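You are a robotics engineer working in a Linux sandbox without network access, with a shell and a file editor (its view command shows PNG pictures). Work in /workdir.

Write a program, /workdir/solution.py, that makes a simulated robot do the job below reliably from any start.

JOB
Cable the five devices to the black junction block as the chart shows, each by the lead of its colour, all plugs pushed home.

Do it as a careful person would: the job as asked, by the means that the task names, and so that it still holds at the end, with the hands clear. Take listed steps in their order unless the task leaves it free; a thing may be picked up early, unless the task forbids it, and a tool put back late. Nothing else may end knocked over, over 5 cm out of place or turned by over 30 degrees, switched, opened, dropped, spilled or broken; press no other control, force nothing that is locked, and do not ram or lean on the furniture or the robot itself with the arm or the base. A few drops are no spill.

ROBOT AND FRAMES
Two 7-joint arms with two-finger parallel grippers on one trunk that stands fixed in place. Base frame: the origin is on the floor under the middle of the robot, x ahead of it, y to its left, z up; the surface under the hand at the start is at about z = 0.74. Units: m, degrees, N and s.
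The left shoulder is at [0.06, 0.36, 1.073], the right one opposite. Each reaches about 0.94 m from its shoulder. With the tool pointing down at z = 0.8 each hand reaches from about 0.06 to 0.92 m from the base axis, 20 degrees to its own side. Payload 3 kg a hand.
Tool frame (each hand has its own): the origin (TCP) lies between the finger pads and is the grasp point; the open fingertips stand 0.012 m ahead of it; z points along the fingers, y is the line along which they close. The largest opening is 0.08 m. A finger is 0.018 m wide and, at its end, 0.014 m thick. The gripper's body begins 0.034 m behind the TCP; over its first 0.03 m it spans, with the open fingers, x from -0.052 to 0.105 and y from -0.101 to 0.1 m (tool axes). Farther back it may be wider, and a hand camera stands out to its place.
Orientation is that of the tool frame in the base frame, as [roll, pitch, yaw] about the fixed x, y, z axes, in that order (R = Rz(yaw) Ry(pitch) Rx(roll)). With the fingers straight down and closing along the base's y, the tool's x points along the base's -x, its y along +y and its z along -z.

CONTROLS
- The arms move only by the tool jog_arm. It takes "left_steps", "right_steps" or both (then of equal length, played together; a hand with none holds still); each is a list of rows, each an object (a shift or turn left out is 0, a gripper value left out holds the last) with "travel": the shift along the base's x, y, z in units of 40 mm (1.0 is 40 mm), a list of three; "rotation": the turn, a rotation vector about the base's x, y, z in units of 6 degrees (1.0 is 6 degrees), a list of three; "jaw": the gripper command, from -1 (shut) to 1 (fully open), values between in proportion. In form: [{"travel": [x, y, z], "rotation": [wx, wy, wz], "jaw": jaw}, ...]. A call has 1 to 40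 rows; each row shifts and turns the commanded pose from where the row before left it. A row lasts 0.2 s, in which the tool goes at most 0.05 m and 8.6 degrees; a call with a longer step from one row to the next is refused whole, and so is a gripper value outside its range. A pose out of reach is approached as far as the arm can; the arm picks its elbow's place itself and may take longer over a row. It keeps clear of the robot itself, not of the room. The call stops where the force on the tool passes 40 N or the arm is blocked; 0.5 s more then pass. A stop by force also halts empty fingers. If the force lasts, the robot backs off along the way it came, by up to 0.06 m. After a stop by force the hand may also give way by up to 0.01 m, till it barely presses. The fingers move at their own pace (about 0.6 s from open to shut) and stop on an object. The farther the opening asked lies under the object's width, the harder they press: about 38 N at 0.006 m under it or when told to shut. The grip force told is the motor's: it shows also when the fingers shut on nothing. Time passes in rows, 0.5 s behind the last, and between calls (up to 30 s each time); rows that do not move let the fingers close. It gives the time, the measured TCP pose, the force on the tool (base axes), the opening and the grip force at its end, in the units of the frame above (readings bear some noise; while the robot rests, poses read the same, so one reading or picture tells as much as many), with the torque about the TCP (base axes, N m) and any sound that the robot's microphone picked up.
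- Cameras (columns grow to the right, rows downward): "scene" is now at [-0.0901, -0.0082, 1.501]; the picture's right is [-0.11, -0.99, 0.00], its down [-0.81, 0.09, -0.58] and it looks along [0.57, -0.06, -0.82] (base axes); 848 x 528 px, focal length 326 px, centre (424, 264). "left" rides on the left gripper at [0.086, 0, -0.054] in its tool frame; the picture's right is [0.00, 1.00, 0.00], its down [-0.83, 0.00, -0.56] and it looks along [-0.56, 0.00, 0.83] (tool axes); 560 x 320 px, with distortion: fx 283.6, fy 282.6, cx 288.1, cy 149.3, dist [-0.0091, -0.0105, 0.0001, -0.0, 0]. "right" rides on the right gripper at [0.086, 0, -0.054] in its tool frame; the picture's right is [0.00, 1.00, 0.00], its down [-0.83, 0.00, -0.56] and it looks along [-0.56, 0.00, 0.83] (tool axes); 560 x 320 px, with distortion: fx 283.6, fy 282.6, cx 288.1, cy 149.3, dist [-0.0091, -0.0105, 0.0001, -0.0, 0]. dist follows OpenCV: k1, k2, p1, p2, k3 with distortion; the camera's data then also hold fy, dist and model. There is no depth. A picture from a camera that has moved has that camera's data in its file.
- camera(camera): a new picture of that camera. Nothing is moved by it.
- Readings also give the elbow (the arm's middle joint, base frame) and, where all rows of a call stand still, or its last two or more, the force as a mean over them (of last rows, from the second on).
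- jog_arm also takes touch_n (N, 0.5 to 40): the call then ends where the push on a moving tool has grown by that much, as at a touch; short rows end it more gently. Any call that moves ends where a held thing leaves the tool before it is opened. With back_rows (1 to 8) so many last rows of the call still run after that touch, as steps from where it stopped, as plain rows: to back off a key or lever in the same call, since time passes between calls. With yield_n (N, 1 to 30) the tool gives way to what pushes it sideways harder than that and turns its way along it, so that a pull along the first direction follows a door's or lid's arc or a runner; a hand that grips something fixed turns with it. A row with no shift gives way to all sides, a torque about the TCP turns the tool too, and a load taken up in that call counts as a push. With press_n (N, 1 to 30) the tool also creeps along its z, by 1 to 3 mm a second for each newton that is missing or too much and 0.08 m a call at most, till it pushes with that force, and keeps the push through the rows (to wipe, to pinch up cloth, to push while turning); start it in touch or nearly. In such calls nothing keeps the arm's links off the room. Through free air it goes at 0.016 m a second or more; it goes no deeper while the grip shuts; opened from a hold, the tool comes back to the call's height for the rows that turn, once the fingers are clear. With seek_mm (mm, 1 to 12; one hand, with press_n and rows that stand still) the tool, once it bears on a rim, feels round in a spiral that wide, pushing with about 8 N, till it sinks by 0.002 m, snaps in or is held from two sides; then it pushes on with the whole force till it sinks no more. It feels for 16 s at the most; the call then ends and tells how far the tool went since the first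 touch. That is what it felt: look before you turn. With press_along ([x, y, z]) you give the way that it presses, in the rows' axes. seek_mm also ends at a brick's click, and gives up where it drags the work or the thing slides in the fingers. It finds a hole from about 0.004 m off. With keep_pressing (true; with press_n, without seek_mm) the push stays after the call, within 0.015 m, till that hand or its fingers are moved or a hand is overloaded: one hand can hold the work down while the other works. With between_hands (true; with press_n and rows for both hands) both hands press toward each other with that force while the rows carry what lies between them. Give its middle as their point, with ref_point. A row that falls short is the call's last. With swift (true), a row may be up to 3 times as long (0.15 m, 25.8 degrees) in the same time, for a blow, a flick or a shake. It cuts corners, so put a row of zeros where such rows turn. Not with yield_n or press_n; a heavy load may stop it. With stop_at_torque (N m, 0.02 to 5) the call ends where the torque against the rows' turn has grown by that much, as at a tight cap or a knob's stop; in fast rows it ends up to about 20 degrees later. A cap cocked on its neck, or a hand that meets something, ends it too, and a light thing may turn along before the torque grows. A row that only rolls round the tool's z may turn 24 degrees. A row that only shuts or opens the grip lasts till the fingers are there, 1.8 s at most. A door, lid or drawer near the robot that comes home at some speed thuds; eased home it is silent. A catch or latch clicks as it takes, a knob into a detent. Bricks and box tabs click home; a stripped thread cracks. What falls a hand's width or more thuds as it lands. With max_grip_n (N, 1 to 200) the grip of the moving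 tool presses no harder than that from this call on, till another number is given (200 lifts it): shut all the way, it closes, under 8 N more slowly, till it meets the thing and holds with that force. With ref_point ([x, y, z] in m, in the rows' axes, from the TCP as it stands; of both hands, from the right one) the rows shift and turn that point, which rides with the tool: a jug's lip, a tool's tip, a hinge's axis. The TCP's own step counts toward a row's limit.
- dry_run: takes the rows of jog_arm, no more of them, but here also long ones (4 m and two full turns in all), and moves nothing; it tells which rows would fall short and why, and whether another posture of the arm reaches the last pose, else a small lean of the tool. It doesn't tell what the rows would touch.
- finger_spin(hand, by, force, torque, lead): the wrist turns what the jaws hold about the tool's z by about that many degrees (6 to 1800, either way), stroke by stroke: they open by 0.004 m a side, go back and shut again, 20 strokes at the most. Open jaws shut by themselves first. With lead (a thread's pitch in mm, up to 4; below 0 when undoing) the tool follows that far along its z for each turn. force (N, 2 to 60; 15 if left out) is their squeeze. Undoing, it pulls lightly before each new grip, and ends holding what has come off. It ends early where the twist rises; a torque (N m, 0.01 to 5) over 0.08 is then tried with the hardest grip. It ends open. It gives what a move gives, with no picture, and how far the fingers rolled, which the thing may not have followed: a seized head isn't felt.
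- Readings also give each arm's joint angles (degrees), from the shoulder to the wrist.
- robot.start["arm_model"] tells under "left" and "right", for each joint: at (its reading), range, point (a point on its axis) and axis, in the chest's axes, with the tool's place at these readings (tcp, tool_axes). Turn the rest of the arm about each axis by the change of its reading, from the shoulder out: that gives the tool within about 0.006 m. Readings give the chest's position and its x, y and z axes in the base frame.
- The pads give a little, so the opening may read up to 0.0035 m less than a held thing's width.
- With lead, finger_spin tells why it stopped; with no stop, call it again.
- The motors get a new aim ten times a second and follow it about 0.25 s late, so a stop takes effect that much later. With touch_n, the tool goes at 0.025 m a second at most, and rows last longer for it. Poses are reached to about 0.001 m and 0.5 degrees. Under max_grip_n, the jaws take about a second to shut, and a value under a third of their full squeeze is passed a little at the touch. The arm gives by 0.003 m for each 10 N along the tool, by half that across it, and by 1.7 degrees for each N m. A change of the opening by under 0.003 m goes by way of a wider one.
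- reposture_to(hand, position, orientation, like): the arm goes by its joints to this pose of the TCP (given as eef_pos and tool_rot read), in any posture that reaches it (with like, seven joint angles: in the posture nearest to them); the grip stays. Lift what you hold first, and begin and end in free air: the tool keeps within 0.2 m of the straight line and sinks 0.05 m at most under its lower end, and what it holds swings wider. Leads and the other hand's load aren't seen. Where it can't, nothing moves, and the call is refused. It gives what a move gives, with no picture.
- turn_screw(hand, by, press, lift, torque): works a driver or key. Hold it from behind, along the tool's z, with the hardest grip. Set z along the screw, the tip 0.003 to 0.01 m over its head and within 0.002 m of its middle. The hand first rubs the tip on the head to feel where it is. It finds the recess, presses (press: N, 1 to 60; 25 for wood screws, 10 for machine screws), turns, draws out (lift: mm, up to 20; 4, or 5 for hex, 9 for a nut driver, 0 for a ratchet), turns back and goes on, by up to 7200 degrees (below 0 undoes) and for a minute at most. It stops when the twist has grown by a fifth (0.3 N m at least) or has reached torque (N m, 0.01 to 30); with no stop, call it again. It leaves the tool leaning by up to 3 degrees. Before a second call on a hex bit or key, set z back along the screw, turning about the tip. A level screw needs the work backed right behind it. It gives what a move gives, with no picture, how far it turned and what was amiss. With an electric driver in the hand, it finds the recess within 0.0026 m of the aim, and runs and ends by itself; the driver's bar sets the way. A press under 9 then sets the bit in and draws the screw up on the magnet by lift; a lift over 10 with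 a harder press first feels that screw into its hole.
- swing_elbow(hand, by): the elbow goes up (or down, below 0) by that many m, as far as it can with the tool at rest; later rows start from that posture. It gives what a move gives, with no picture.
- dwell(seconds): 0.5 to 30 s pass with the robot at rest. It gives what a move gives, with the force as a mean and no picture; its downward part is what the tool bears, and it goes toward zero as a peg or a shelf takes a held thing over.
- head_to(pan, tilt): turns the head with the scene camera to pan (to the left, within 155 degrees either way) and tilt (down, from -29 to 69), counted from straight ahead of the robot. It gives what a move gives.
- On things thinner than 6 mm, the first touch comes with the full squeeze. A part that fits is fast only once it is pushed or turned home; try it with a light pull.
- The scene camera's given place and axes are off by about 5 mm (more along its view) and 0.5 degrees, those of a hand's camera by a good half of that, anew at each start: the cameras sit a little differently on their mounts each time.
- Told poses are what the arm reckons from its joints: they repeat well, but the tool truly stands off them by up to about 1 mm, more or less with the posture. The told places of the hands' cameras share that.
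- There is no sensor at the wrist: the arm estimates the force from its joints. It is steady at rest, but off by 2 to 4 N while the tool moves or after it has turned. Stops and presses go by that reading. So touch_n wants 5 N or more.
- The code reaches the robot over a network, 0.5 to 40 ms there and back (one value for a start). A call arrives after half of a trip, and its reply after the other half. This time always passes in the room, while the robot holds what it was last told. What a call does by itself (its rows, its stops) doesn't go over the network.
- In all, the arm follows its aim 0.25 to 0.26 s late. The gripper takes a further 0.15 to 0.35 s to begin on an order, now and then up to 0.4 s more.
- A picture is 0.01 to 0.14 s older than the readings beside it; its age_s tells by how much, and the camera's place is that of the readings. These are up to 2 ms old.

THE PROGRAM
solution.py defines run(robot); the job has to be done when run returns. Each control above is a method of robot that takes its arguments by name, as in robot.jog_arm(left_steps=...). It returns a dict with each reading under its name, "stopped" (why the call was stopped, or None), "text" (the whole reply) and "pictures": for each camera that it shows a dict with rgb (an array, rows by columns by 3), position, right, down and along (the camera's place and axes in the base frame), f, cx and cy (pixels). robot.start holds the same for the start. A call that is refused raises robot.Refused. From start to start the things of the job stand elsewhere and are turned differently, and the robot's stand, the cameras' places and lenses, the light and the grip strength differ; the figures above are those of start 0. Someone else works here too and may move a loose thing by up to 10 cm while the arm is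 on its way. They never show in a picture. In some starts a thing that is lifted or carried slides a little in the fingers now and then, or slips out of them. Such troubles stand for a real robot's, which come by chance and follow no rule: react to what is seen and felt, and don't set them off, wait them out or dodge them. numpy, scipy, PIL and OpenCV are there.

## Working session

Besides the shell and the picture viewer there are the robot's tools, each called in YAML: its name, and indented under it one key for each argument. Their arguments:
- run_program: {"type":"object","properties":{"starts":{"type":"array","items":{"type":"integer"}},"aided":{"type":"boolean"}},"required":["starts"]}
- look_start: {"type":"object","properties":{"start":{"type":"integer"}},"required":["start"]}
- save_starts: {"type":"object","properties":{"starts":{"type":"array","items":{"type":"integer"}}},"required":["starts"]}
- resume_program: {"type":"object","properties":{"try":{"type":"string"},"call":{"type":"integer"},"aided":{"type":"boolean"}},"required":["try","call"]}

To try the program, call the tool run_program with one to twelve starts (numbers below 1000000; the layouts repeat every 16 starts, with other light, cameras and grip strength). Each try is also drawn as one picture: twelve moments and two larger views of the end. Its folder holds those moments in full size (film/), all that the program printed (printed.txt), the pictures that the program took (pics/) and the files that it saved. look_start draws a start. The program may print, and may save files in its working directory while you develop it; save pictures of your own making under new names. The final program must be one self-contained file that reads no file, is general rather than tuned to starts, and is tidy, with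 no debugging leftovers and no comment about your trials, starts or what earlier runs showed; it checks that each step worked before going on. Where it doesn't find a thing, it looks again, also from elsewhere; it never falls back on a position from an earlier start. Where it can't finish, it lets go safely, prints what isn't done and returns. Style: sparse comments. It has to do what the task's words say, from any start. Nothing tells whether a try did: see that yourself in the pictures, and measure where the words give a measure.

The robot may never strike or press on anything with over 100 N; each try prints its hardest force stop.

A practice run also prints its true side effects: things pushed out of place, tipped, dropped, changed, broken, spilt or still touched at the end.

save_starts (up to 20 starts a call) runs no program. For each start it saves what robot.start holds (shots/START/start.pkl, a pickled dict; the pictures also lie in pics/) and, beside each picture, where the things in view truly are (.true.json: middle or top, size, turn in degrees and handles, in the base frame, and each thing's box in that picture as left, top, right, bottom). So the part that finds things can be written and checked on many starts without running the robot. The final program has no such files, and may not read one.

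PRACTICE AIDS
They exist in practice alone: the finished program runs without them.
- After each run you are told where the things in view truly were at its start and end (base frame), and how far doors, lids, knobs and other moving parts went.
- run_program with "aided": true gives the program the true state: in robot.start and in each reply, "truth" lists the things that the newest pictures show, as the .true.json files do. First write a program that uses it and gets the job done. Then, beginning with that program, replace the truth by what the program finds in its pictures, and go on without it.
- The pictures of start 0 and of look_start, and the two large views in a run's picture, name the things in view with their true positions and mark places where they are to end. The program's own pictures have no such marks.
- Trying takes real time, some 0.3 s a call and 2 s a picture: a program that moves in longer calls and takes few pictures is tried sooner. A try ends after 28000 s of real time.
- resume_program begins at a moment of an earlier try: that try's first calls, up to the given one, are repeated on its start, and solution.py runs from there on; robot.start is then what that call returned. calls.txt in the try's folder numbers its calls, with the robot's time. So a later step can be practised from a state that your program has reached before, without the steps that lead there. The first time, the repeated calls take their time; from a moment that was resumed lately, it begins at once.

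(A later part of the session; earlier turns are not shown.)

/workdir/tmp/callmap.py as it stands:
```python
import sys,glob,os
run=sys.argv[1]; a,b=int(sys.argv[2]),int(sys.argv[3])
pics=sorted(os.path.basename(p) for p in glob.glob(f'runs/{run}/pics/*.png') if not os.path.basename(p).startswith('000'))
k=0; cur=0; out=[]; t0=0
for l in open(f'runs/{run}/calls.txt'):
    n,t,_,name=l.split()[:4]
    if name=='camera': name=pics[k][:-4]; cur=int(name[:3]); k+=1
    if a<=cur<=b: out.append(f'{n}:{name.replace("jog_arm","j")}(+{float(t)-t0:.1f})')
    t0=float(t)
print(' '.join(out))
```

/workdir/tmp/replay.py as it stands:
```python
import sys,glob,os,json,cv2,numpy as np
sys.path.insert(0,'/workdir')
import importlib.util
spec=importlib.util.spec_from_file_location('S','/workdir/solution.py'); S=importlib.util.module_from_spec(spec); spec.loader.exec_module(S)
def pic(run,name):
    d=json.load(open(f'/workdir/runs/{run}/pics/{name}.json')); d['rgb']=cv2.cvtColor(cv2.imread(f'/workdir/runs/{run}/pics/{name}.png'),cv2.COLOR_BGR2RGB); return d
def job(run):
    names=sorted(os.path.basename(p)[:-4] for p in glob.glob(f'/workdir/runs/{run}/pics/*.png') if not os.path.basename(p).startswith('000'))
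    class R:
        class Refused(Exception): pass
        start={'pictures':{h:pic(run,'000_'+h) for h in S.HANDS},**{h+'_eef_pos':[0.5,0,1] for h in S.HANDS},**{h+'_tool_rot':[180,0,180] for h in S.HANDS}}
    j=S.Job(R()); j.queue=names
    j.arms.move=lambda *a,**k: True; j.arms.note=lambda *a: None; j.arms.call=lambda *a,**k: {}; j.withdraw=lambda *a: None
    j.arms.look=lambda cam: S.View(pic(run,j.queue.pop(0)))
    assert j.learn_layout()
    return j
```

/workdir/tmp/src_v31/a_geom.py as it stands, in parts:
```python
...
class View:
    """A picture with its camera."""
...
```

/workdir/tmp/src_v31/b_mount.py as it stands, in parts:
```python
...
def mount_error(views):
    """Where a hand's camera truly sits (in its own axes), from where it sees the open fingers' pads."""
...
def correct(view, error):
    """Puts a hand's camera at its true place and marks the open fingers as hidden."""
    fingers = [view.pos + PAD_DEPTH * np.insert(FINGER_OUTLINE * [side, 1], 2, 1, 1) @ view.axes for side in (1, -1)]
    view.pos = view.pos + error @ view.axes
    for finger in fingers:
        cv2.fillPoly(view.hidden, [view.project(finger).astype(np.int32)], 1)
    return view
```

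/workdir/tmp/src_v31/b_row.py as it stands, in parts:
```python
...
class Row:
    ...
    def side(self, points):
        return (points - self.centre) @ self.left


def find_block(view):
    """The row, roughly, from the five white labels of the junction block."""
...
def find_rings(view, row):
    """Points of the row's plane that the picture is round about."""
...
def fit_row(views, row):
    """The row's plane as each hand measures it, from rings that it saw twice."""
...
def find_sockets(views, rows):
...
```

run_program:
  starts: [50,52,59,60,32,39,45,65,69,70,73,74]

```text
start 50: the program ran to its end; ended at 486 s after 277 calls; force stops 0; side effects: none; picture: runs/051_start50/film.png
truly, at the start (base frame, m): orange lead middle [0.536, 0.067, 0.743]; orange plug middle [0.517, 0.337, 0.747], turned -177.0 degrees; orange plug middle [0.56, -0.203, 0.747], turned -177.0 degrees; green lead middle [0.369, -0.121, 0.743]; green plug middle [0.363, 0.151, 0.747], turned -179.0 degrees; green plug middle [0.376, -0.393, 0.747], turned -179.0 degrees; purple lead middle [0.436, -0.019, 0.743]; purple plug middle [0.43, 0.253, 0.747], turned -179.0 degrees; purple plug middle [0.44, -0.291, 0.747], turned -179.0 degrees; yellow lead middle [0.523, -0.107, 0.744]; yellow plug middle [0.546, 0.164, 0.747], turned 172.0 degrees; yellow plug middle [0.505, -0.379, 0.747], turned 176.0 degrees; black lead middle [0.493, -0.032, 0.743]; black plug middle [0.492, 0.24, 0.747], turned -180.0 degrees; black plug middle [0.494, -0.304, 0.747], turned -180.0 degrees; cabling chart middle [0.875, -0.101, 0.918], turned -98.0 degrees
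truly, at the end (base frame, m): orange lead middle [0.455, 0.171, 0.757]; orange plug middle [0.587, 0.3, 0.782], turned 90.0 degrees; orange plug middle [0.587, 0.046, 0.78], turned -90.0 degrees; green lead middle [0.453, 0.072, 0.76]; green plug middle [0.587, 0.19, 0.782], turned 90.0 degrees; green plug middle [0.587, -0.046, 0.781], turned -90.0 degrees; purple lead middle [0.459, -0.049, 0.76]; purple plug middle [0.587, 0.092, 0.782], turned 90.0 degrees; purple plug middle [0.587, -0.19, 0.781], turned -89.0 degrees; yellow lead middle [0.463, -0.15, 0.757]; yellow plug middle [0.587, 0.0, 0.782], turned 90.0 degrees; yellow plug middle [0.587, -0.3, 0.782], turned -90.0 degrees; black lead middle [0.467, -0.25, 0.758]; black plug middle [0.587, -0.092, 0.782], turned 90.0 degrees; black plug middle [0.587, -0.41, 0.782], turned -90.0 degrees

start 52: the program ran to its end; ended at 55 s after 40 calls; force stops 0; side effects: none; picture: runs/051_start52/film.png
truly, at the start (base frame, m): orange lead middle [0.593, 0.141, 0.743]; orange plug middle [0.567, 0.412, 0.747], turned -177.0 degrees; orange plug middle [0.607, -0.13, 0.747], turned -174.0 degrees; green lead middle [0.389, -0.019, 0.743]; green plug middle [0.385, 0.253, 0.747], turned -179.0 degrees; green plug middle [0.394, -0.291, 0.747], turned -179.0 degrees; purple lead middle [0.509, 0.081, 0.744]; purple plug middle [0.592, 0.335, 0.748], turned 160.0 degrees; purple plug middle [0.486, -0.186, 0.747], turned -179.0 degrees; yellow lead middle [0.557, 0.049, 0.743]; yellow plug middle [0.538, 0.32, 0.747], turned 176.0 degrees; yellow plug middle [0.578, -0.223, 0.747], turned -177.0 degrees; black lead middle [0.463, -0.002, 0.743]; black plug middle [0.477, 0.27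, 0.747], turned 177.0 degrees; black plug middle [0.449, -0.273, 0.747], turned 177.0 degrees
truly, at the end (base frame, m): orange lead middle [0.593, 0.141, 0.743]; orange plug middle [0.567, 0.412, 0.747], turned -177.0 degrees; orange plug middle [0.607, -0.13, 0.747], turned -174.0 degrees; green lead middle [0.389, -0.019, 0.743]; green plug middle [0.385, 0.253, 0.747], turned -179.0 degrees; green plug middle [0.394, -0.291, 0.747], turned -179.0 degrees; purple lead middle [0.509, 0.081, 0.744]; purple plug middle [0.592, 0.335, 0.748], turned 160.0 degrees; purple plug middle [0.486, -0.186, 0.747], turned -179.0 degrees; yellow lead middle [0.557, 0.049, 0.743]; yellow plug middle [0.538, 0.32, 0.747], turned 176.0 degrees; yellow plug middle [0.578, -0.223, 0.747], turned -177.0 degrees; black lead middle [0.463, -0.002, 0.743]; black plug middle [0.477, 0.27, 0.747], turned 177.0 degrees; black plug middle [0.449, -0.273, 0.747], turned 177.0 degrees
Not done: the sockets or the chart could not be made out, so no lead is plugged in.

start 59: the program ran to its end; ended at 742 s after 418 calls; force stops 4, the hardest at 40 N; side effects: none; picture: runs/051_start59/film.png
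truly, at the start (base frame, m): orange lead middle [0.41, 0.061, 0.745]; orange plug middle [0.442, 0.33, 0.747], turned 174.0 degrees; orange plug middle [0.419, -0.207, 0.747], turned -166.0 degrees; green lead middle [0.305, -0.121, 0.743]; green plug middle [0.286, 0.151, 0.747], turned -176.0 degrees; green plug middle [0.323, -0.392, 0.747], turned -176.0 degrees; purple lead middle [0.502, -0.047, 0.743]; purple plug middle [0.5, 0.225, 0.747], turned -180.0 degrees; purple plug middle [0.504, -0.319, 0.747], turned -180.0 degrees; yellow lead middle [0.426, 0.024, 0.743]; yellow plug middle [0.389, 0.292, 0.747], turned -179.0 degrees; yellow plug middle [0.466, -0.243, 0.747], turned -176.0 degrees; black lead middle [0.347, -0.011, 0.743]; black plug middle [0.342, 0.261, 0.747], turned -179.0 degrees; black plug middle [0.353, -0.283, 0.747], turned -179.0 degrees; cabling chart middle [0.771, -0.119, 0.918], turned -93.0 degrees
truly, at the end (base frame, m): orange lead middle [0.405, 0.171, 0.76]; orange plug middle [0.537, 0.3, 0.782], turned 90.0 degrees; orange plug middle [0.537, 0.046, 0.782], turned -90.0 degrees; green lead middle [0.318, -0.094, 0.731]; green plug middle [0.217, -0.112, 0.527], turned -106.0 degrees; green plug middle [0.534, -0.047, 0.782], turned -88.0 degrees; purple lead middle [0.41, -0.05, 0.758]; purple plug middle [0.537, 0.091, 0.782], turned 91.0 degrees; purple plug middle [0.537, -0.19, 0.782], turned -90.0 degrees; yellow lead middle [0.413, -0.152, 0.758]; yellow plug middle [0.537, -0.001, 0.781], turned 93.0 degrees; yellow plug middle [0.537, -0.3, 0.782], turned -90.0 degrees; black lead middle [0.416, -0.252, 0.762]; black plug middle [0.537, -0.092, 0.782], turned -90.0 degrees; black plug middle [0.537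, -0.41, 0.782], turned 90.0 degrees
Not done: the green lead's device end.

start 60: the program ran to its end; ended at 476 s after 280 calls; force stops 0; side effects: none; picture: runs/051_start60/film.png
truly, at the start (base frame, m): orange lead middle [0.551, 0.056, 0.744]; orange plug middle [0.503, 0.319, 0.747], turned -176.0 degrees; orange plug middle [0.642, -0.199, 0.747], turned -163.0 degrees; green lead middle [0.41, -0.088, 0.743]; green plug middle [0.404, 0.184, 0.747], turned -179.0 degrees; green plug middle [0.416, -0.36, 0.747], turned -179.0 degrees; purple lead middle [0.489, -0.131, 0.745]; purple plug middle [0.426, 0.133, 0.748], turned -162.0 degrees; purple plug middle [0.529, -0.4, 0.747], turned -176.0 degrees; yellow lead middle [0.59, -0.005, 0.743]; yellow plug middle [0.563, 0.265, 0.747], turned -174.0 degrees; yellow plug middle [0.616, -0.276, 0.747], turned -174.0 degrees; black lead middle [0.466, -0.041, 0.743]; black plug middle [0.44, 0.23, 0.747], turned -174.0 degrees; black plug middle [0.493, -0.312, 0.747], turned -174.0 degrees; cabling chart middle [0.915, -0.073, 0.918], turned -82.0 degrees
truly, at the end (base frame, m): orange lead middle [0.505, 0.221, 0.759]; orange plug middle [0.637, 0.35, 0.782], turned 90.0 degrees; orange plug middle [0.637, 0.096, 0.782], turned -90.0 degrees; green lead middle [0.503, 0.121, 0.759]; green plug middle [0.637, 0.24, 0.781], turned 89.0 degrees; green plug middle [0.637, 0.004, 0.782], turned -90.0 degrees; purple lead middle [0.509, 0.002, 0.763]; purple plug middle [0.637, 0.142, 0.782], turned 90.0 degrees; purple plug middle [0.637, -0.14, 0.782], turned -90.0 degrees; yellow lead middle [0.513, -0.102, 0.757]; yellow plug middle [0.637, 0.05, 0.782], turned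 90.0 degrees; yellow plug middle [0.637, -0.25, 0.782], turned -90.0 degrees; black lead middle [0.517, -0.199, 0.759]; black plug middle [0.637, -0.042, 0.782], turned 90.0 degrees; black plug middle [0.637, -0.36, 0.782], turned -90.0 degrees

start 32: the program ran to its end; ended at 495 s after 285 calls; force stops 0; side effects: none; picture: runs/051_start32/film.png
truly, at the start (base frame, m): orange lead middle [0.429, 0.075, 0.743]; orange plug middle [0.422, 0.347, 0.747], turned -179.0 degrees; orange plug middle [0.435, -0.197, 0.747], turned -179.0 degrees; green lead middle [0.309, -0.09, 0.743]; green plug middle [0.297, 0.182, 0.747], turned -177.0 degrees; green plug middle [0.322, -0.361, 0.747], turned -177.0 degrees; purple lead middle [0.377, 0.017, 0.743]; purple plug middle [0.376, 0.289, 0.747], turned -180.0 degrees; purple plug middle [0.379, -0.255, 0.747], turned -180.0 degrees; yellow lead middle [0.485, 0.113, 0.743]; yellow plug middle [0.495, 0.384, 0.747], turned 178.0 degrees; yellow plug middle [0.474, -0.159, 0.747], turned 178.0 degrees; black lead middle [0.34, 0.029, 0.743]; black plug middle [0.341, 0.301, 0.747], turned 180.0 degrees; black plug middle [0.34, -0.243, 0.747], turned 180.0 degrees; cabling chart middle [0.809, 0.095, 0.918], turned -83.0 degrees
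truly, at the end (base frame, m): orange lead middle [0.405, 0.272, 0.76]; orange plug middle [0.537, 0.4, 0.782], turned 90.0 degrees; orange plug middle [0.537, 0.146, 0.782], turned -90.0 degrees; green lead middle [0.403, 0.172, 0.76]; green plug middle [0.537, 0.29, 0.781], turned 89.0 degrees; green plug middle [0.537, 0.054, 0.782], turned -90.0 degrees; purple lead middle [0.409, 0.052, 0.759]; purple plug middle [0.537, 0.192, 0.782], turned 90.0 degrees; purple plug middle [0.537, -0.09, 0.782], turned -90.0 degrees; yellow lead middle [0.413, -0.056, 0.758]; yellow plug middle [0.537, 0.1, 0.782], turned 90.0 degrees; yellow plug middle [0.537, -0.2, 0.782], turned -90.0 degrees; black lead middle [0.417, -0.149, 0.76]; black plug middle [0.537, 0.008, 0.782], turned 90.0 degrees; black plug middle [0.537, -0.31, 0.782], turned -90.0 degrees

start 39: the program ran to its end; ended at 494 s after 296 calls; force stops 0; side effects: none; picture: runs/051_start39/film.png
truly, at the start (base frame, m): orange lead middle [0.445, 0.068, 0.743]; orange plug middle [0.448, 0.34, 0.747], turned 179.0 degrees; orange plug middle [0.441, -0.204, 0.747], turned 179.0 degrees; green lead middle [0.291, -0.063, 0.743]; green plug middle [0.295, 0.209, 0.747], turned 179.0 degrees; green plug middle [0.288, -0.335, 0.747], turned 179.0 degrees; purple lead middle [0.389, -0.14, 0.743]; purple plug middle [0.365, 0.131, 0.747], turned -175.0 degrees; purple plug middle [0.412, -0.411, 0.747], turned -175.0 degrees; yellow lead middle [0.503, -0.15, 0.743]; yellow plug middle [0.513, 0.122, 0.747], turned 178.0 degrees; yellow plug middle [0.493, -0.422, 0.747], turned 178.0 degrees; black lead middle [0.348, 0.094, 0.743]; black plug middle [0.368, 0.365,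 0.747], turned 176.0 degrees; black plug middle [0.327, -0.177, 0.747], turned 176.0 degrees; cabling chart middle [0.806, -0.113, 0.918], turned -93.0 degrees
truly, at the end (base frame, m): orange lead middle [0.405, 0.171, 0.759]; orange plug middle [0.537, 0.3, 0.782], turned 90.0 degrees; orange plug middle [0.537, 0.046, 0.782], turned -90.0 degrees; green lead middle [0.403, 0.069, 0.761]; green plug middle [0.537, 0.19, 0.782], turned 90.0 degrees; green plug middle [0.537, -0.046, 0.782], turned -90.0 degrees; purple lead middle [0.409, -0.049, 0.759]; purple plug middle [0.537, 0.092, 0.782], turned 90.0 degrees; purple plug middle [0.537, -0.19, 0.782], turned -90.0 degrees; yellow lead middle [0.413, -0.156, 0.758]; yellow plug middle [0.537, 0.0, 0.782], turned 90.0 degrees; yellow plug middle [0.537, -0.3, 0.782], turned -90.0 degrees; black lead middle [0.417, -0.25, 0.759]; black plug middle [0.537, -0.092, 0.782], turned 90.0 degrees; black plug middle [0.537, -0.41, 0.782], turned -89.0 degrees

start 45: the program ran to its end; ended at 508 s after 288 calls; force stops 0; side effects: none; picture: runs/051_start45/film.png
truly, at the start (base frame, m): orange lead middle [0.463, -0.017, 0.743]; orange plug middle [0.454, 0.255, 0.747], turned -179.0 degrees; orange plug middle [0.481, -0.288, 0.747], turned -175.0 degrees; green lead middle [0.359, -0.201, 0.743]; green plug middle [0.357, 0.071, 0.747], turned -179.0 degrees; green plug middle [0.362, -0.473, 0.747], turned -179.0 degrees; purple lead middle [0.544, -0.021, 0.743]; purple plug middle [0.5, 0.245, 0.747], turned -177.0 degrees; purple plug middle [0.568, -0.288, 0.747], turned 175.0 degrees; yellow lead middle [0.531, -0.176, 0.744]; yellow plug middle [0.548, 0.094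, 0.747], turned -178.0 degrees; yellow plug middle [0.523, -0.446, 0.747], turned -177.0 degrees; black lead middle [0.437, -0.191, 0.743]; black plug middle [0.405, 0.079, 0.747], turned -173.0 degrees; black plug middle [0.475, -0.461, 0.747], turned -171.0 degrees; cabling chart middle [0.83, -0.035, 0.918], turned -90.0 degrees
truly, at the end (base frame, m): orange lead middle [0.455, 0.124, 0.759]; orange plug middle [0.587, 0.25, 0.783], turned 90.0 degrees; orange plug middle [0.587, -0.004, 0.782], turned -91.0 degrees; green lead middle [0.453, 0.022, 0.76]; green plug middle [0.587, 0.14, 0.782], turned 90.0 degrees; green plug middle [0.587, -0.096, 0.781], turned -90.0 degrees; purple lead middle [0.46, -0.096, 0.759]; purple plug middle [0.587, 0.042, 0.782], turned 90.0 degrees; purple plug middle [0.587, -0.24, 0.782], turned -90.0 degrees; yellow lead middle [0.464, -0.207, 0.757]; yellow plug middle [0.587, -0.05, 0.782], turned 90.0 degrees; yellow plug middle [0.587, -0.35, 0.782], turned -90.0 degrees; black lead middle [0.466, -0.3, 0.76]; black plug middle [0.587, -0.142, 0.782], turned 91.0 degrees; black plug middle [0.587, -0.46, 0.782], turned -90.0 degrees

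start 65: the program ran to its end; ended at 643 s after 452 calls; force stops 0; side effects: none; picture: runs/051_start65/film.png
truly, at the start (base frame, m): orange lead middle [0.493, 0.147, 0.747]; orange plug middle [0.459, 0.416, 0.747], turned 5.0 degrees; orange plug middle [0.536, -0.121, 0.747], turned 3.0 degrees; green lead middle [0.289, 0.031, 0.743]; green plug middle [0.297, 0.303, 0.747], turned 178.0 degrees; green plug middle [0.28, -0.24, 0.747], turned 178.0 degrees; purple lead middle [0.372, -0.024, 0.743]; purple plug middle [0.384, 0.248, 0.747], turned 177.0 degrees; purple plug middle [0.36, -0.296, 0.747], turned 177.0 degrees; yellow lead middle [0.488, 0.039, 0.743]; yellow plug middle [0.442, 0.304, 0.748], turned -155.0 degrees; yellow plug middle [0.514, -0.232, 0.747], turned -173.0 degrees; black lead middle [0.366, 0.163, 0.743]; black plug middle [0.389, 0.434, 0.747], turned 175.0 degrees; black plug middle [0.343, -0.109, 0.747], turned 175.0 degrees; cabling chart middle [0.833, 0.157, 0.918], turned -90.0 degrees
truly, at the end (base frame, m): orange lead middle [0.406, 0.275, 0.762]; orange plug middle [0.537, 0.4, 0.782], turned -90.0 degrees; orange plug middle [0.537, 0.146, 0.782], turned 90.0 degrees; green lead middle [0.403, 0.175, 0.761]; green plug middle [0.537, 0.29, 0.782], turned 90.0 degrees; green plug middle [0.537, 0.054, 0.781], turned -90.0 degrees; purple lead middle [0.409, 0.053, 0.76]; purple plug middle [0.537, 0.192, 0.782], turned 90.0 degrees; purple plug middle [0.537, -0.09, 0.781], turned -90.0 degrees; yellow lead middle [0.414, -0.056, 0.758]; yellow plug middle [0.537, 0.1, 0.782], turned 90.0 degrees; yellow plug middle [0.537, -0.2, 0.782], turned -90.0 degrees; black lead middle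 [0.417, -0.151, 0.759]; black plug middle [0.537, 0.008, 0.782], turned 89.0 degrees; black plug middle [0.537, -0.31, 0.782], turned -90.0 degrees

start 69: the program ran to its end; ended at 539 s after 328 calls; force stops 0; side effects: none; picture: runs/051_start69/film.png
truly, at the start (base frame, m): orange lead middle [0.457, 0.09, 0.745]; orange plug middle [0.515, 0.348, 0.747], turned -174.0 degrees; orange plug middle [0.408, -0.169, 0.747], turned -174.0 degrees; green lead middle [0.281, 0.101, 0.743]; green plug middle [0.279, 0.373, 0.747], turned -180.0 degrees; green plug middle [0.283, -0.171, 0.747], turned -180.0 degrees; purple lead middle [0.371, -0.019, 0.743]; purple plug middle [0.361, 0.253, 0.747], turned -178.0 degrees; purple plug middle [0.381, -0.291, 0.747], turned -178.0 degrees; yellow lead middle [0.454, 0.114, 0.743]; yellow plug middle [0.409, 0.369, 0.747], turned 166.0 degrees; yellow plug middle [0.509, -0.141, 0.747], turned 173.0 degrees; black lead middle [0.335, 0.062, 0.743]; black plug middle [0.323, 0.334, 0.747], turned -178.0 degrees; black plug middle [0.346, -0.21, 0.747], turned -178.0 degrees; cabling chart middle [0.802, 0.029, 0.918], turned -100.0 degrees
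truly, at the end (base frame, m): orange lead middle [0.405, 0.272, 0.76]; orange plug middle [0.537, 0.4, 0.782], turned 90.0 degrees; orange plug middle [0.537, 0.146, 0.782], turned -90.0 degrees; green lead middle [0.403, 0.171, 0.76]; green plug middle [0.537, 0.29, 0.781], turned 90.0 degrees; green plug middle [0.537, 0.054, 0.782], turned -90.0 degrees; purple lead middle [0.41, 0.054, 0.759]; purple plug middle [0.536, 0.192, 0.782], turned 90.0 degrees; purple plug middle [0.537, -0.09, 0.782], turned -90.0 degrees; yellow lead middle [0.413, -0.054, 0.758]; yellow plug middle [0.537, 0.1, 0.782], turned 90.0 degrees; yellow plug middle [0.537, -0.2, 0.782], turned -90.0 degrees; black lead middle [0.417, -0.15, 0.76]; black plug middle [0.537, 0.008, 0.782], turned 90.0 degrees; black plug middle [0.537, -0.31, 0.782], turned -89.0 degrees

start 70: the program ran to its end; ended at 496 s after 308 calls; force stops 0; side effects: none; picture: runs/051_start70/film.png
truly, at the start (base frame, m): orange lead middle [0.515, -0.053, 0.743]; orange plug middle [0.5, 0.219, 0.747], turned 178.0 degrees; orange plug middle [0.528, -0.325, 0.747], turned 179.0 degrees; green lead middle [0.368, -0.156, 0.743]; green plug middle [0.302, 0.106, 0.747], turned -176.0 degrees; green plug middle [0.43, -0.419, 0.747], turned -168.0 degrees; purple lead middle [0.497, -0.201, 0.744]; purple plug middle [0.53, 0.068, 0.747], turned 164.0 degrees; purple plug middle [0.492, -0.473, 0.747], turned 180.0 degrees; yellow lead middle [0.467, -0.115, 0.743]; yellow plug middle [0.46, 0.157, 0.747], turned -178.0 degrees; yellow plug middle [0.475, -0.387, 0.747], turned -178.0 degrees; black lead middle [0.351, 0.029, 0.745]; black plug middle [0.335, 0.299, 0.747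], turned -177.0 degrees; black plug middle [0.323, -0.239, 0.747], turned 170.0 degrees; cabling chart middle [0.772, -0.145, 0.918], turned -94.0 degrees
truly, at the end (base frame, m): orange lead middle [0.405, 0.121, 0.759]; orange plug middle [0.537, 0.25, 0.783], turned 90.0 degrees; orange plug middle [0.537, -0.004, 0.782], turned -90.0 degrees; green lead middle [0.403, 0.021, 0.762]; green plug middle [0.537, 0.14, 0.783], turned 90.0 degrees; green plug middle [0.537, -0.096, 0.782], turned -90.0 degrees; purple lead middle [0.41, -0.097, 0.758]; purple plug middle [0.537, 0.042, 0.782], turned 90.0 degrees; purple plug middle [0.537, -0.24, 0.782], turned -90.0 degrees; yellow lead middle [0.413, -0.202, 0.759]; yellow plug middle [0.537, -0.05, 0.782], turned 90.0 degrees; yellow plug middle [0.537, -0.35, 0.782], turned -90.0 degrees; black lead middle [0.417, -0.301, 0.759]; black plug middle [0.537, -0.142, 0.782], turned 90.0 degrees; black plug middle [0.537, -0.46, 0.782], turned -90.0 degrees

start 73: the program ran to its end; ended at 543 s after 324 calls; force stops 0; side effects: none; picture: runs/051_start73/film.png
truly, at the start (base frame, m): orange lead middle [0.487, 0.094, 0.744]; orange plug middle [0.466, 0.359, 0.747], turned 171.0 degrees; orange plug middle [0.524, -0.17, 0.747], turned 177.0 degrees; green lead middle [0.297, -0.105, 0.743]; green plug middle [0.276, 0.16, 0.747], turned 170.0 degrees; green plug middle [0.346, -0.37, 0.747], turned -179.0 degrees; purple lead middle [0.408, 0.048, 0.743]; purple plug middle [0.422, 0.32, 0.747], turned 177.0 degrees; purple plug middle [0.394, -0.223, 0.747], turned 177.0 degrees; yellow lead middle [0.491, -0.111, 0.743]; yellow plug middle [0.517, 0.159, 0.747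], turned 176.0 degrees; yellow plug middle [0.475, -0.382, 0.747], turned 176.0 degrees; black lead middle [0.323, 0.01, 0.744]; black plug middle [0.299, 0.281, 0.747], turned -174.0 degrees; black plug middle [0.317, -0.261, 0.748], turned 170.0 degrees; cabling chart middle [0.829, 0.131, 0.918], turned -111.0 degrees
truly, at the end (base frame, m): orange lead middle [0.405, 0.224, 0.758]; orange plug middle [0.537, 0.35, 0.782], turned 90.0 degrees; orange plug middle [0.537, 0.096, 0.782], turned -90.0 degrees; green lead middle [0.403, 0.121, 0.761]; green plug middle [0.537, 0.24, 0.782], turned 91.0 degrees; green plug middle [0.537, 0.004, 0.782], turned -90.0 degrees; purple lead middle [0.408, 0.0, 0.758]; purple plug middle [0.536, 0.14, 0.781], turned 94.0 degrees; purple plug middle [0.537, -0.14, 0.782], turned -90.0 degrees; yellow lead middle [0.414, -0.107, 0.757]; yellow plug middle [0.537, 0.05, 0.782], turned 90.0 degrees; yellow plug middle [0.537, -0.25, 0.781], turned -90.0 degrees; black lead middle [0.417, -0.2, 0.759]; black plug middle [0.537, -0.042, 0.781], turned 90.0 degrees; black plug middle [0.537, -0.36, 0.782], turned -89.0 degrees

start 74: the program ran to its end; ended at 675 s after 466 calls; force stops 1, the hardest at 40 N; side effects: none; picture: runs/051_start74/film.png
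truly, at the start (base frame, m): orange lead middle [0.501, -0.045, 0.746]; orange plug middle [0.509, 0.228, 0.747], turned 176.0 degrees; orange plug middle [0.502, -0.317, 0.747], turned -179.0 degrees; green lead middle [0.305, 0.048, 0.743]; green plug middle [0.303, 0.32, 0.747], turned -180.0 degrees; green plug middle [0.307, -0.224, 0.747], turned -180.0 degrees; purple lead middle [0.375, -0.008, 0.743]; purple plug middle [0.396, 0.263, 0.747], turned 176.0 degrees; purple plug middle [0.354, -0.279, 0.747], turned 176.0 degrees; yellow lead middle [0.507, 0.059, 0.743]; yellow plug middle [0.527, 0.329, 0.747], turned 180.0 degrees; yellow plug middle [0.481, -0.211, 0.747], turned 178.0 degrees; black lead middle [0.414, 0.101, 0.743]; black plug middle [0.426, 0.373, 0.747], turned 178.0 degrees; black plug middle [0.403, -0.171, 0.747], turned 178.0 degrees; cabling chart middle [0.836, 0.113, 0.918], turned -79.0 degrees
truly, at the end (base frame, m): orange lead middle [0.405, 0.274, 0.76]; orange plug middle [0.537, 0.4, 0.782], turned 90.0 degrees; orange plug middle [0.537, 0.146, 0.782], turned -91.0 degrees; green lead middle [0.403, 0.175, 0.76]; green plug middle [0.537, 0.29, 0.782], turned 90.0 degrees; green plug middle [0.537, 0.054, 0.781], turned -90.0 degrees; purple lead middle [0.409, 0.051, 0.759]; purple plug middle [0.537, 0.192, 0.782], turned 91.0 degrees; purple plug middle [0.537, -0.09, 0.781], turned -90.0 degrees; yellow lead middle [0.414, -0.052, 0.757]; yellow plug middle [0.537, 0.1, 0.782], turned 90.0 degrees; yellow plug middle [0.537, -0.2, 0.782], turned -90.0 degrees; black lead middle [0.416, -0.151, 0.759]; black plug middle [0.537, 0.008, 0.782], turned 90.0 degrees; black plug middle [0.537, -0.31, 0.782],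 turned -91.0 degrees
```

```bash
cd /workdir && ls runs/051_start52/pics | grep png | tr '\n' ' '; python - <<'E'
import cv2, numpy as np, glob, os
d='/workdir/runs/051_start52/pics/'
names=sorted(os.path.basename(p) for p in glob.glob(d+'*.png'))
sc=[cv2.imread(d+n) for n in names if 'scene' in n][1:3]
hs=[cv2.rotate(cv2.imread(d+n),cv2.ROTATE_180) for n in names if 'scene' not in n][2:8]
top=np.hstack(sc)[:, :1680]
cv2.imwrite('/workdir/tmp/a.png',np.vstack([top,np.hstack(hs[0::2]),np.hstack(hs[1::2])]))
E
```

```text
000_left.png 000_right.png 000_scene.png 003_scene.png 005_left.png 006_right.png 009_left.png 010_right.png 012_left.png 013_right.png 018_scene.png 020_left.png 021_right.png 024_left.png 025_right.png 027_left.png 028_right.png 033_scene.png 035_left.png 036_right.png 039_left.png 040_right.png 042_left.png 043_right.png 
```

View /workdir/tmp/a.png

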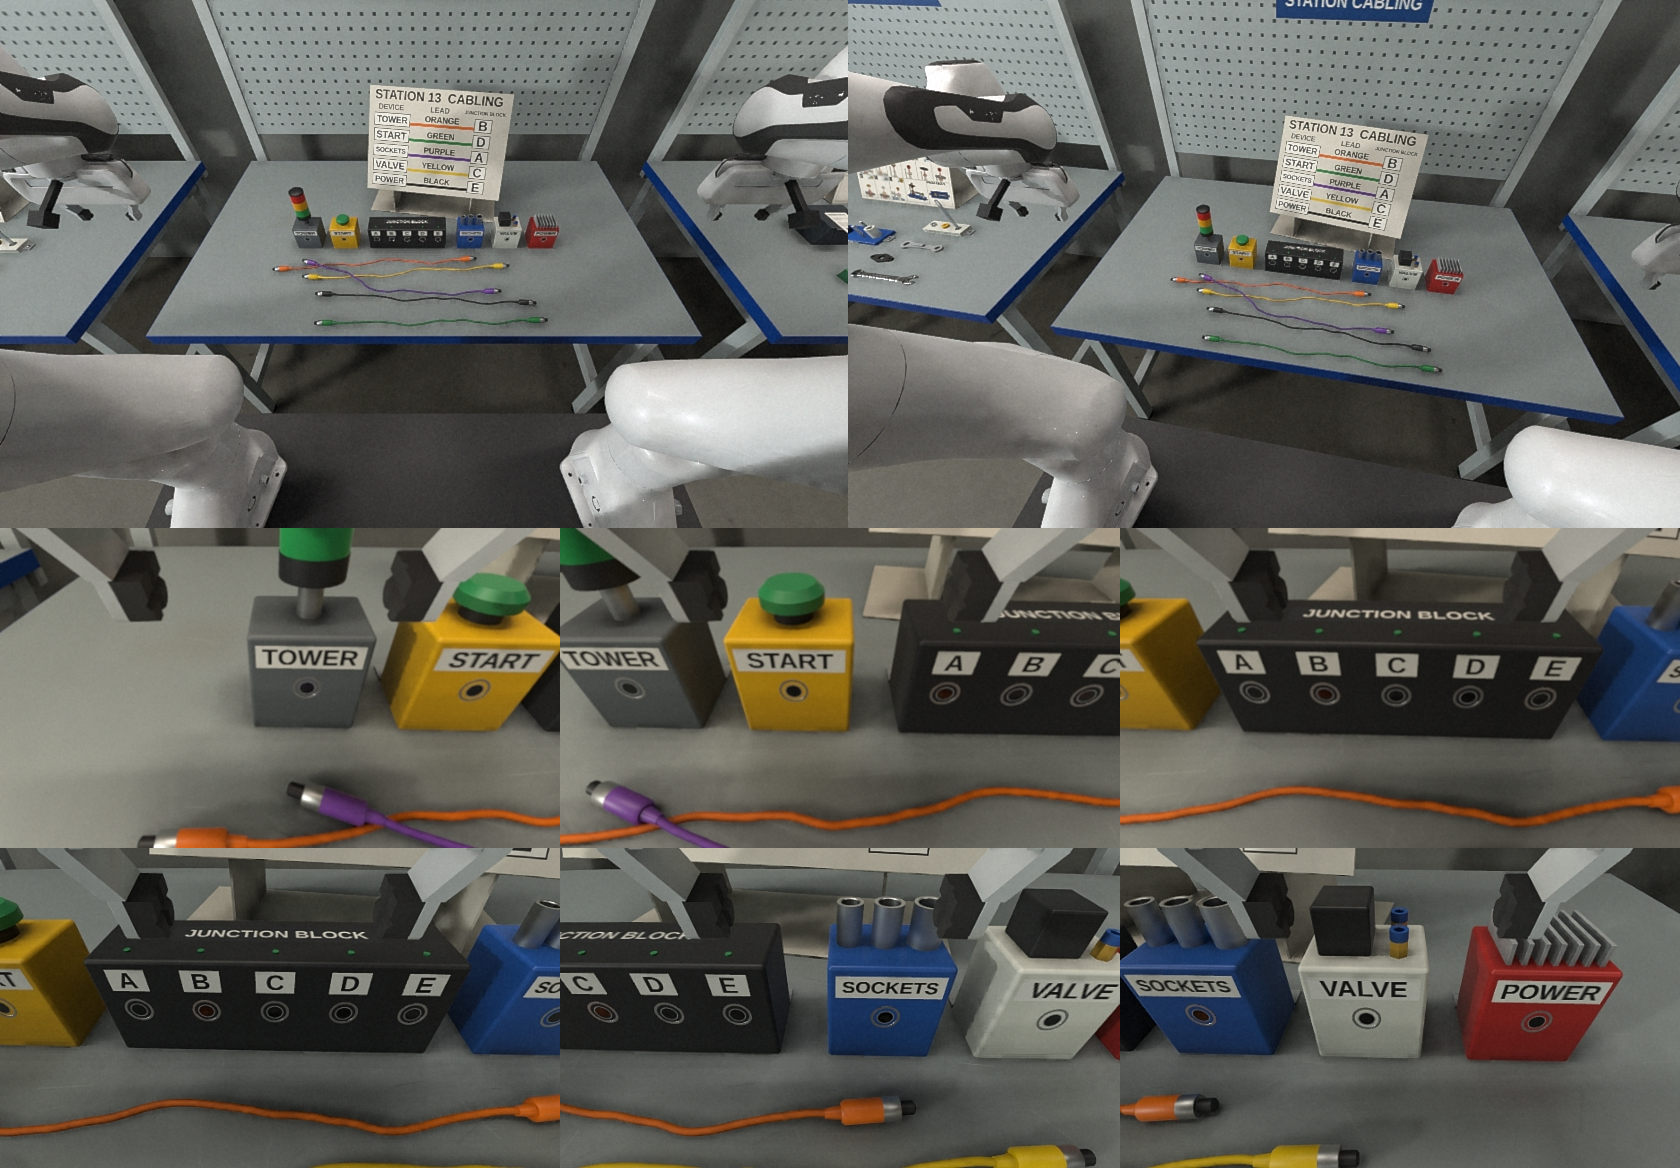

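```bash
cd /workdir && cat > tmp/t3.py <<'E'
from replay import *
run='051_start52'
for scene,l,r in (('003_scene',['005','009','012'],['006','010','013']),('018_scene',['020','024','027'],['021','025','028'])):
    row=S.find_block(S.View(pic(run,scene))); print(row.centre,row.yaw)
    views={'left':[S.View(pic(run,n+'_left')) for n in l],'right':[S.View(pic(run,n+'_right')) for n in r]}
    for h in S.HANDS:
        m=S.mount_error(views[h]+[S.View(pic(run,'000_'+h))]); print(h,m.round(4))
        for v in views[h]:
            S.correct(v,m); print('   ',[(round(1000*row.side(p)),round(1000*p[2])) for p in S.find_rings(v,row)])
    rows=S.fit_row(views,row); print(rows and [(r.centre,r.yaw) for r in rows.values()])
    if rows: print([(round(1000*s.side),s.on_block) for s in S.find_sockets(views,rows)])
E
cd tmp; python t3.py
```

```text
[0.67948212 0.05255478 0.        ] 1.5
left [0.0012 0.002  0.0005]
    [(166, 764), (293, 767)]
    [(20, 760), (76, 762), (190, 764), (313, 767)]
    [(-59, 758), (-4, 760), (50, 761), (103, 762), (-59, 787)]
right [ 0.0008 -0.0011 -0.0088]
    [(-58, 758), (-3, 760), (51, 761), (104, 762)]
    [(-28, 758)]
    [(-422, 778)]
None
[0.67653175 0.05443412 0.        ] -1.5
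left [0.0012 0.002  0.0005]
    [(299, 783)]
    [(183, 758), (66, 760), (13, 761), (336, 783)]
    [(96, 760), (42, 761), (-12, 762), (-65, 763), (-117, 764)]
right [ 0.0008 -0.0012 -0.0088]
    [(97, 760), (43, 762), (-10, 762), (-63, 764), (-114, 764)]
    [(14, 763), (-40, 764), (-93, 765), (-203, 767)]
    [(-184, 768), (-307, 770), (-425, 772)]
[(array([0.68020778, 0.0544259 , 0.        ]), np.float64(-0.12802103536915155)), (array([0.65404676, 0.05448436, 0.        ]), np.float64(-0.12802103536915155))]
[(186, np.False_), (87, np.True_), (41, np.True_), (-5, np.True_), (-51, np.True_), (-98, np.True_), (-196, np.False_), (-305, np.False_), (-415, np.False_)]
```

```bash
cd /workdir && cat > tmp/t4.py <<'E'
from replay import *
import re
from multiprocessing import Pool
runs={}
for d in sorted(glob.glob('/workdir/runs/0[1-5]*_start*')):
    if all(os.path.exists(d+'/pics/'+n+'.png') for n in ('003_scene','006_right')): runs[int(d.split('start')[1])]=os.path.basename(d)
def one(k):
    run=runs[k]
    a=S.find_block(S.View(pic(run,'003_scene'))); b=S.find_block(S.View(pic(run,'006_right')))
    snap=lambda r: '%4.0f %4.0f %4.1f'%(((r.centre[0]-0.554+0.025)%0.05-0.025)*1000,((r.centre[1]+0.025)%0.05-0.025)*1000,r.yaw) if r else 'None'
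    return '%3d  %s | %s  (%.0f)'%(k,snap(a),snap(b),1000*(a.centre[0]-b.centre[0]) if a and b else 0)
with Pool(8) as p: out=p.map(one,sorted(runs))
for i in range(0,len(out),2): print('     '.join(out[i:i+2]))
E
cd tmp; python t4.py
```

```text
  0    -3    1  0.0 |   -1   -2  3.0  (-1)       1     0    4  0.0 |   -3   -2  0.0  (3)
  2   -15    6  0.0 |    5    0  0.0  (-20)       3     9    1  0.0 |    3   -2  0.0  (6)
  4     1    2  0.0 |    2   -1 -1.5  (-2)       5    -8    4  0.0 |    1   -2  1.5  (-9)
  6     0    1  0.0 |    3    4  0.0  (-3)       7    12    0  0.0 |    0    0  0.0  (12)
  8    -6    7  0.0 |   -4    1  1.5  (-1)       9    -7   -1 -1.5 |    2   -1 -1.5  (-9)
 10     6   -2  0.0 |    3    4  0.0  (3)      11     9   -3  0.0 |   -3    0  0.0  (12)
 12     5    2 -1.5 |    3   -1  1.5  (3)      13    -1    1  0.0 |    3   -1  3.0  (-4)
 14     6   -1  0.0 |   -1   -4  1.5  (7)      15     6   -7  0.0 |   -1   -4  1.5  (7)
 16     6   -5  0.0 |    3   -2 -1.5  (3)      17     0  -11  0.0 |    3    1 -1.5  (-3)
 18     5   -8  0.0 |   -4    0  0.0  (9)      19     3   -5 -1.5 |   -3    1  0.0  (6)
 20    -4   -6 -1.5 |    1   -1  0.0  (-4)      21     9    1  1.5 |    3   -2 -1.5  (6)
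 22    -3    4  0.0 |    0   -1  4.5  (-3)      23     9    6  1.5 |    0   -3  0.0  (9)
 24     6   -4  0.0 |   -6    1  0.0  (12)      25     6    5  0.0 |    1    2 -3.0  (5)
 26     6   -2  0.0 |   -5   -5  1.5  (11)      27    15   -3  0.0 |    0    0  0.0  (14)
 28    20    2 -1.5 |    1    2  0.0  (19)      29    11    1  0.0 |    5   -1  0.0  (6)
 30     3   11  0.0 |   -2   -1  3.0  (5)      31    17   11  0.0 |   -3   -1  0.0  (20)
 32    -6   -2 -1.5 |    9    1  0.0  (-14)      33     3   -8  0.0 |    6    4  0.0  (-3)
 34    -1    5  1.5 |   -1   -4  1.5  (-0)      35     6   10  0.0 |    0    1 -1.5  (6)
 36     7   -9  0.0 |   -2   -1  0.0  (9)      37    15    1  0.0 |   -3    1  0.0  (17)
 38     0    1  0.0 |    2   -1  1.5  (-2)      39     6   12  0.0 |    3   -5  0.0  (3)
 40     3   -4  0.0 |    0    1  0.0  (3)      41    12    5  0.0 |    0   -1  0.0  (12)
 42     3    7  0.0 |    3    1  0.0  (0)      43     3    0  0.0 |    3   -3 -1.5  (-0)
 44     2    5 -1.5 |    1   -4  0.0  (2)      45     8   -7  0.0 |   -2   -0  1.5  (10)
 46     3   -4  0.0 |   -3   -1  0.0  (6)      47    11   13 -1.5 |    0   -1  0.0  (10)
 48     0    4  0.0 |   -2   -5  1.5  (2)      49    12    1  0.0 |   -3    4  0.0  (14)
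 50    -7    9  0.0 |   -7   -5  0.0  (0)      51     0  -13  0.0 |    3    6 -1.5  (-3)
 52   -25    3  1.5 |    4   -1  0.0  (22)      53     9   -8  0.0 |    3   -2  0.0  (6)
 54     3   -7  0.0 |   -1   -1  1.5  (4)      55     0    0  0.0 |   -5   -3  1.5  (5)
 56    -8   -7  0.0 |   -3   -1  0.0  (-6)      57     6  -18  0.0 |    5   -1  1.5  (1)
 58     3   -2  1.5 |   -5   -5  1.5  (9)      59    -6   -3  0.0 |    0   -5  1.5  (-6)
 60     8    8  1.5 |    3   -4  1.5  (5)      61     2   -4  0.0 |    2    4  0.0  (0)
 62    -4    5 -1.5 |    3    2 -4.5  (-7)      63    13   -1 -1.5 |    4    2 -3.0  (10)
 65     3    1  0.0 |    3    1  0.0  (0)      67    12   -8  0.0 |    3    1 -1.5  (9)
 69     9   -5  0.0 |    0   -2 -1.5  (9)      70     9    4  0.0 |    0   -4  0.0  (9)
 73     3    5  0.0 |   -1   -1  1.5  (4)      74     6    4  0.0 |    3    1  1.5  (2)
```

View /workdir/runs/051_start59/film.png

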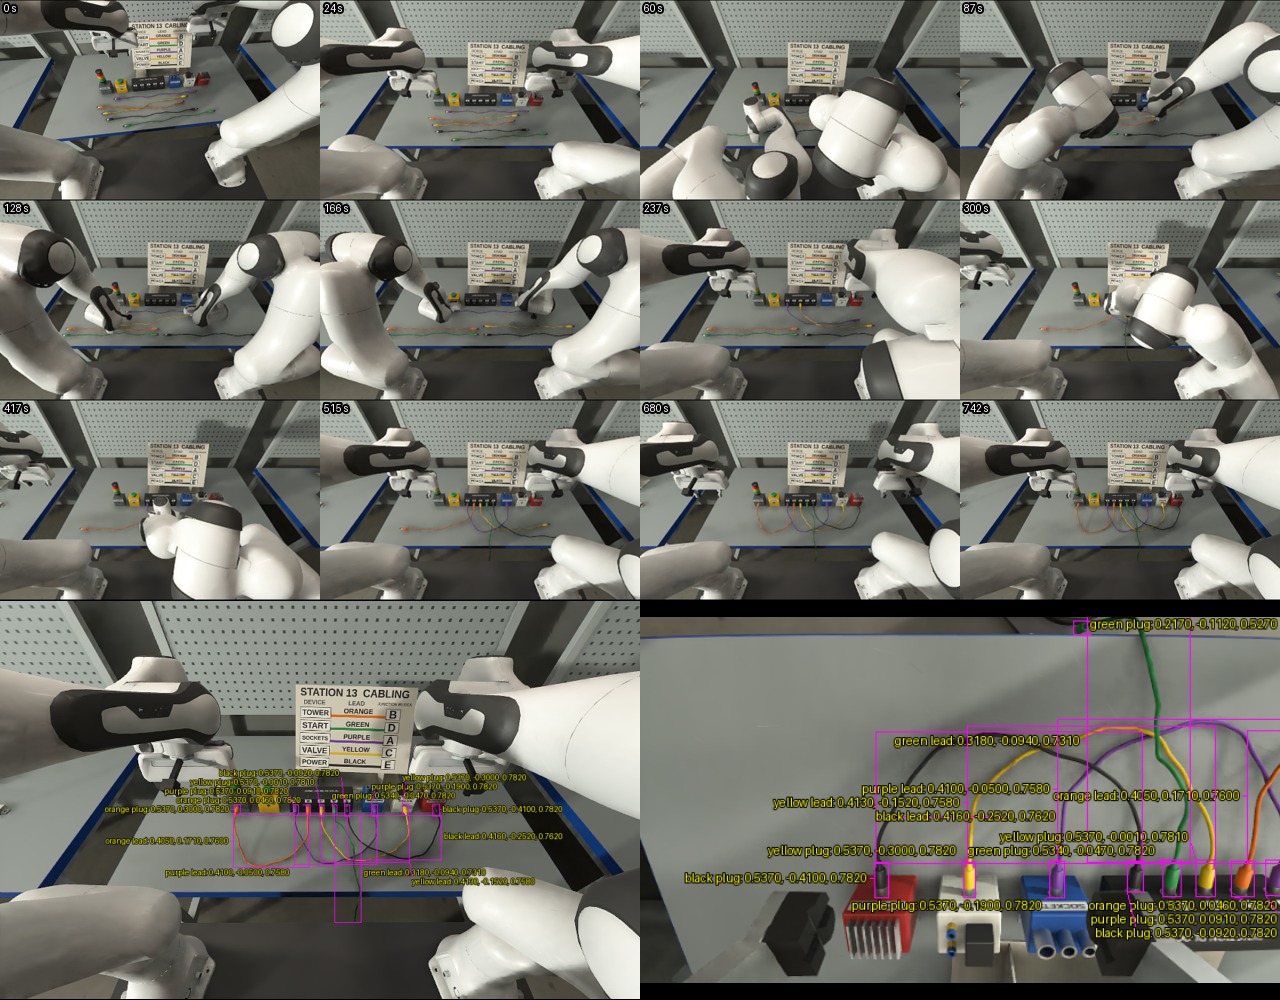

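```bash
cd /workdir && cat > tmp/surv.py <<'E'
import cv2, numpy as np, glob, os, sys
run,a,b=sys.argv[1],int(sys.argv[2]),int(sys.argv[3])
d=f'/workdir/runs/{run}/pics/'
names=sorted(os.path.basename(p) for p in glob.glob(d+'*_right.png'))
sur=[n for n in names if os.path.exists(d+'%03d_left.png'%(int(n[:3])-1)) and a<=int(n[:3])<=b]
ims=[]
for n in sur:
    l=cv2.rotate(cv2.imread(d+'%03d_left.png'%(int(n[:3])-1)),cv2.ROTATE_180)[70:320,70:500]
    r=cv2.rotate(cv2.imread(d+n),cv2.ROTATE_180)[70:320,40:470]
    im=np.hstack([l,r]); cv2.putText(im,n[:3],(4,20),0,0.6,(0,255,255),2); ims.append(im)
while len(ims)%2: ims.append(np.zeros_like(ims[0]))
cv2.imwrite('/workdir/tmp/a.png',np.vstack([np.hstack(ims[i:i+2]) for i in range(0,len(ims),2)]))
E
cat > tmp/cm.sh <<'E'
#!/bin/bash
cd /workdir; python tmp/callmap.py "$@" | sed -E 's/[0-9]*:[0-9]*_left\(\+0.[01]\) [0-9]*:([0-9]*)_right\(\+0.[01]\)/\n[\1]/g' | sed 's/[0-9]*:dry_run([^)]*)/d/g; s/(+/(/g; s/  */ /g; s/j(\([0-9.]*\))/\1/g; s/reposture_to/R/g; s/[0-9]*:[0-9]*_right([^)]*)/r/g; s/[0-9]*:[0-9]*_left([^)]*)/l/g'
E
chmod +x tmp/cm.sh; tmp/cm.sh 051_start59 130 330; python tmp/surv.py 051_start59 150 310
```

```text
[138] d 116:4.3 l d 119:1.3 120:1.3 121:0.7 122:3.3 123:2.7 124:1.1 125:1.2 126:3.0 127:R(4.8) 
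[156] d 131:2.8 r d 134:1.1 135:1.5 136:0.9 137:3.4 138:2.5 139:1.3 140:1.3 141:3.1 142:R(4.9) 
[173] d 146:3.0 l d 149:1.1 150:2.1 151:1.2 152:3.5 153:2.0 154:0.8 155:5.1 156:0.9 157:1.2 158:2.3 159:R(5.2) 
[192] d 163:4.4 r d 166:1.7 167:1.3 168:1.1 169:4.1 170:2.8 171:0.9 172:1.2 173:2.9 
[208] d 177:2.9 178:1.4 179:1.6 180:1.2 181:1.9 182:0.9 183:1.0 184:1.1 185:3.3 
[221] d 189:2.9 190:1.4 191:1.4 192:0.9 193:1.9 194:0.9 195:1.0 196:1.1 197:3.3 198:R(2.4) 
[235] d 202:2.6 203:1.5 204:1.7 205:1.1 206:2.1 207:0.9 208:0.9 209:1.2 210:3.3 
[248] d 214:2.8 215:2.2 216:1.4 217:1.1 218:1.9 219:0.8 220:1.0 221:1.1 222:3.3 
[261] d 226:2.6 227:1.6 228:1.4 229:1.9 230:1.1 231:2.5 
[271] d 235:2.2 r d 238:1.1 239:1.3 240:1.7 241:1.8 242:0.9 243:1.1 244:3.1 
[285] d 248:3.3 r d 251:1.4 252:1.4 253:2.1 254:3.2 255:4.5 256:1.0 257:1.0 258:2.0 259:3.2 260:R(4.8) 
[302] d 264:2.6 r d 267:2.2 268:1.7 269:1.1 270:2.4 271:2.5 272:1.1 273:1.1 274:2.9 275:R(2.4) 
[318] d 279:3.3 r d 282:3.6 283:1.3 284:1.2 285:3.9 286:1.9 287:0.8 288:3.6 289:1.2 290:2.1 291:2.7
```

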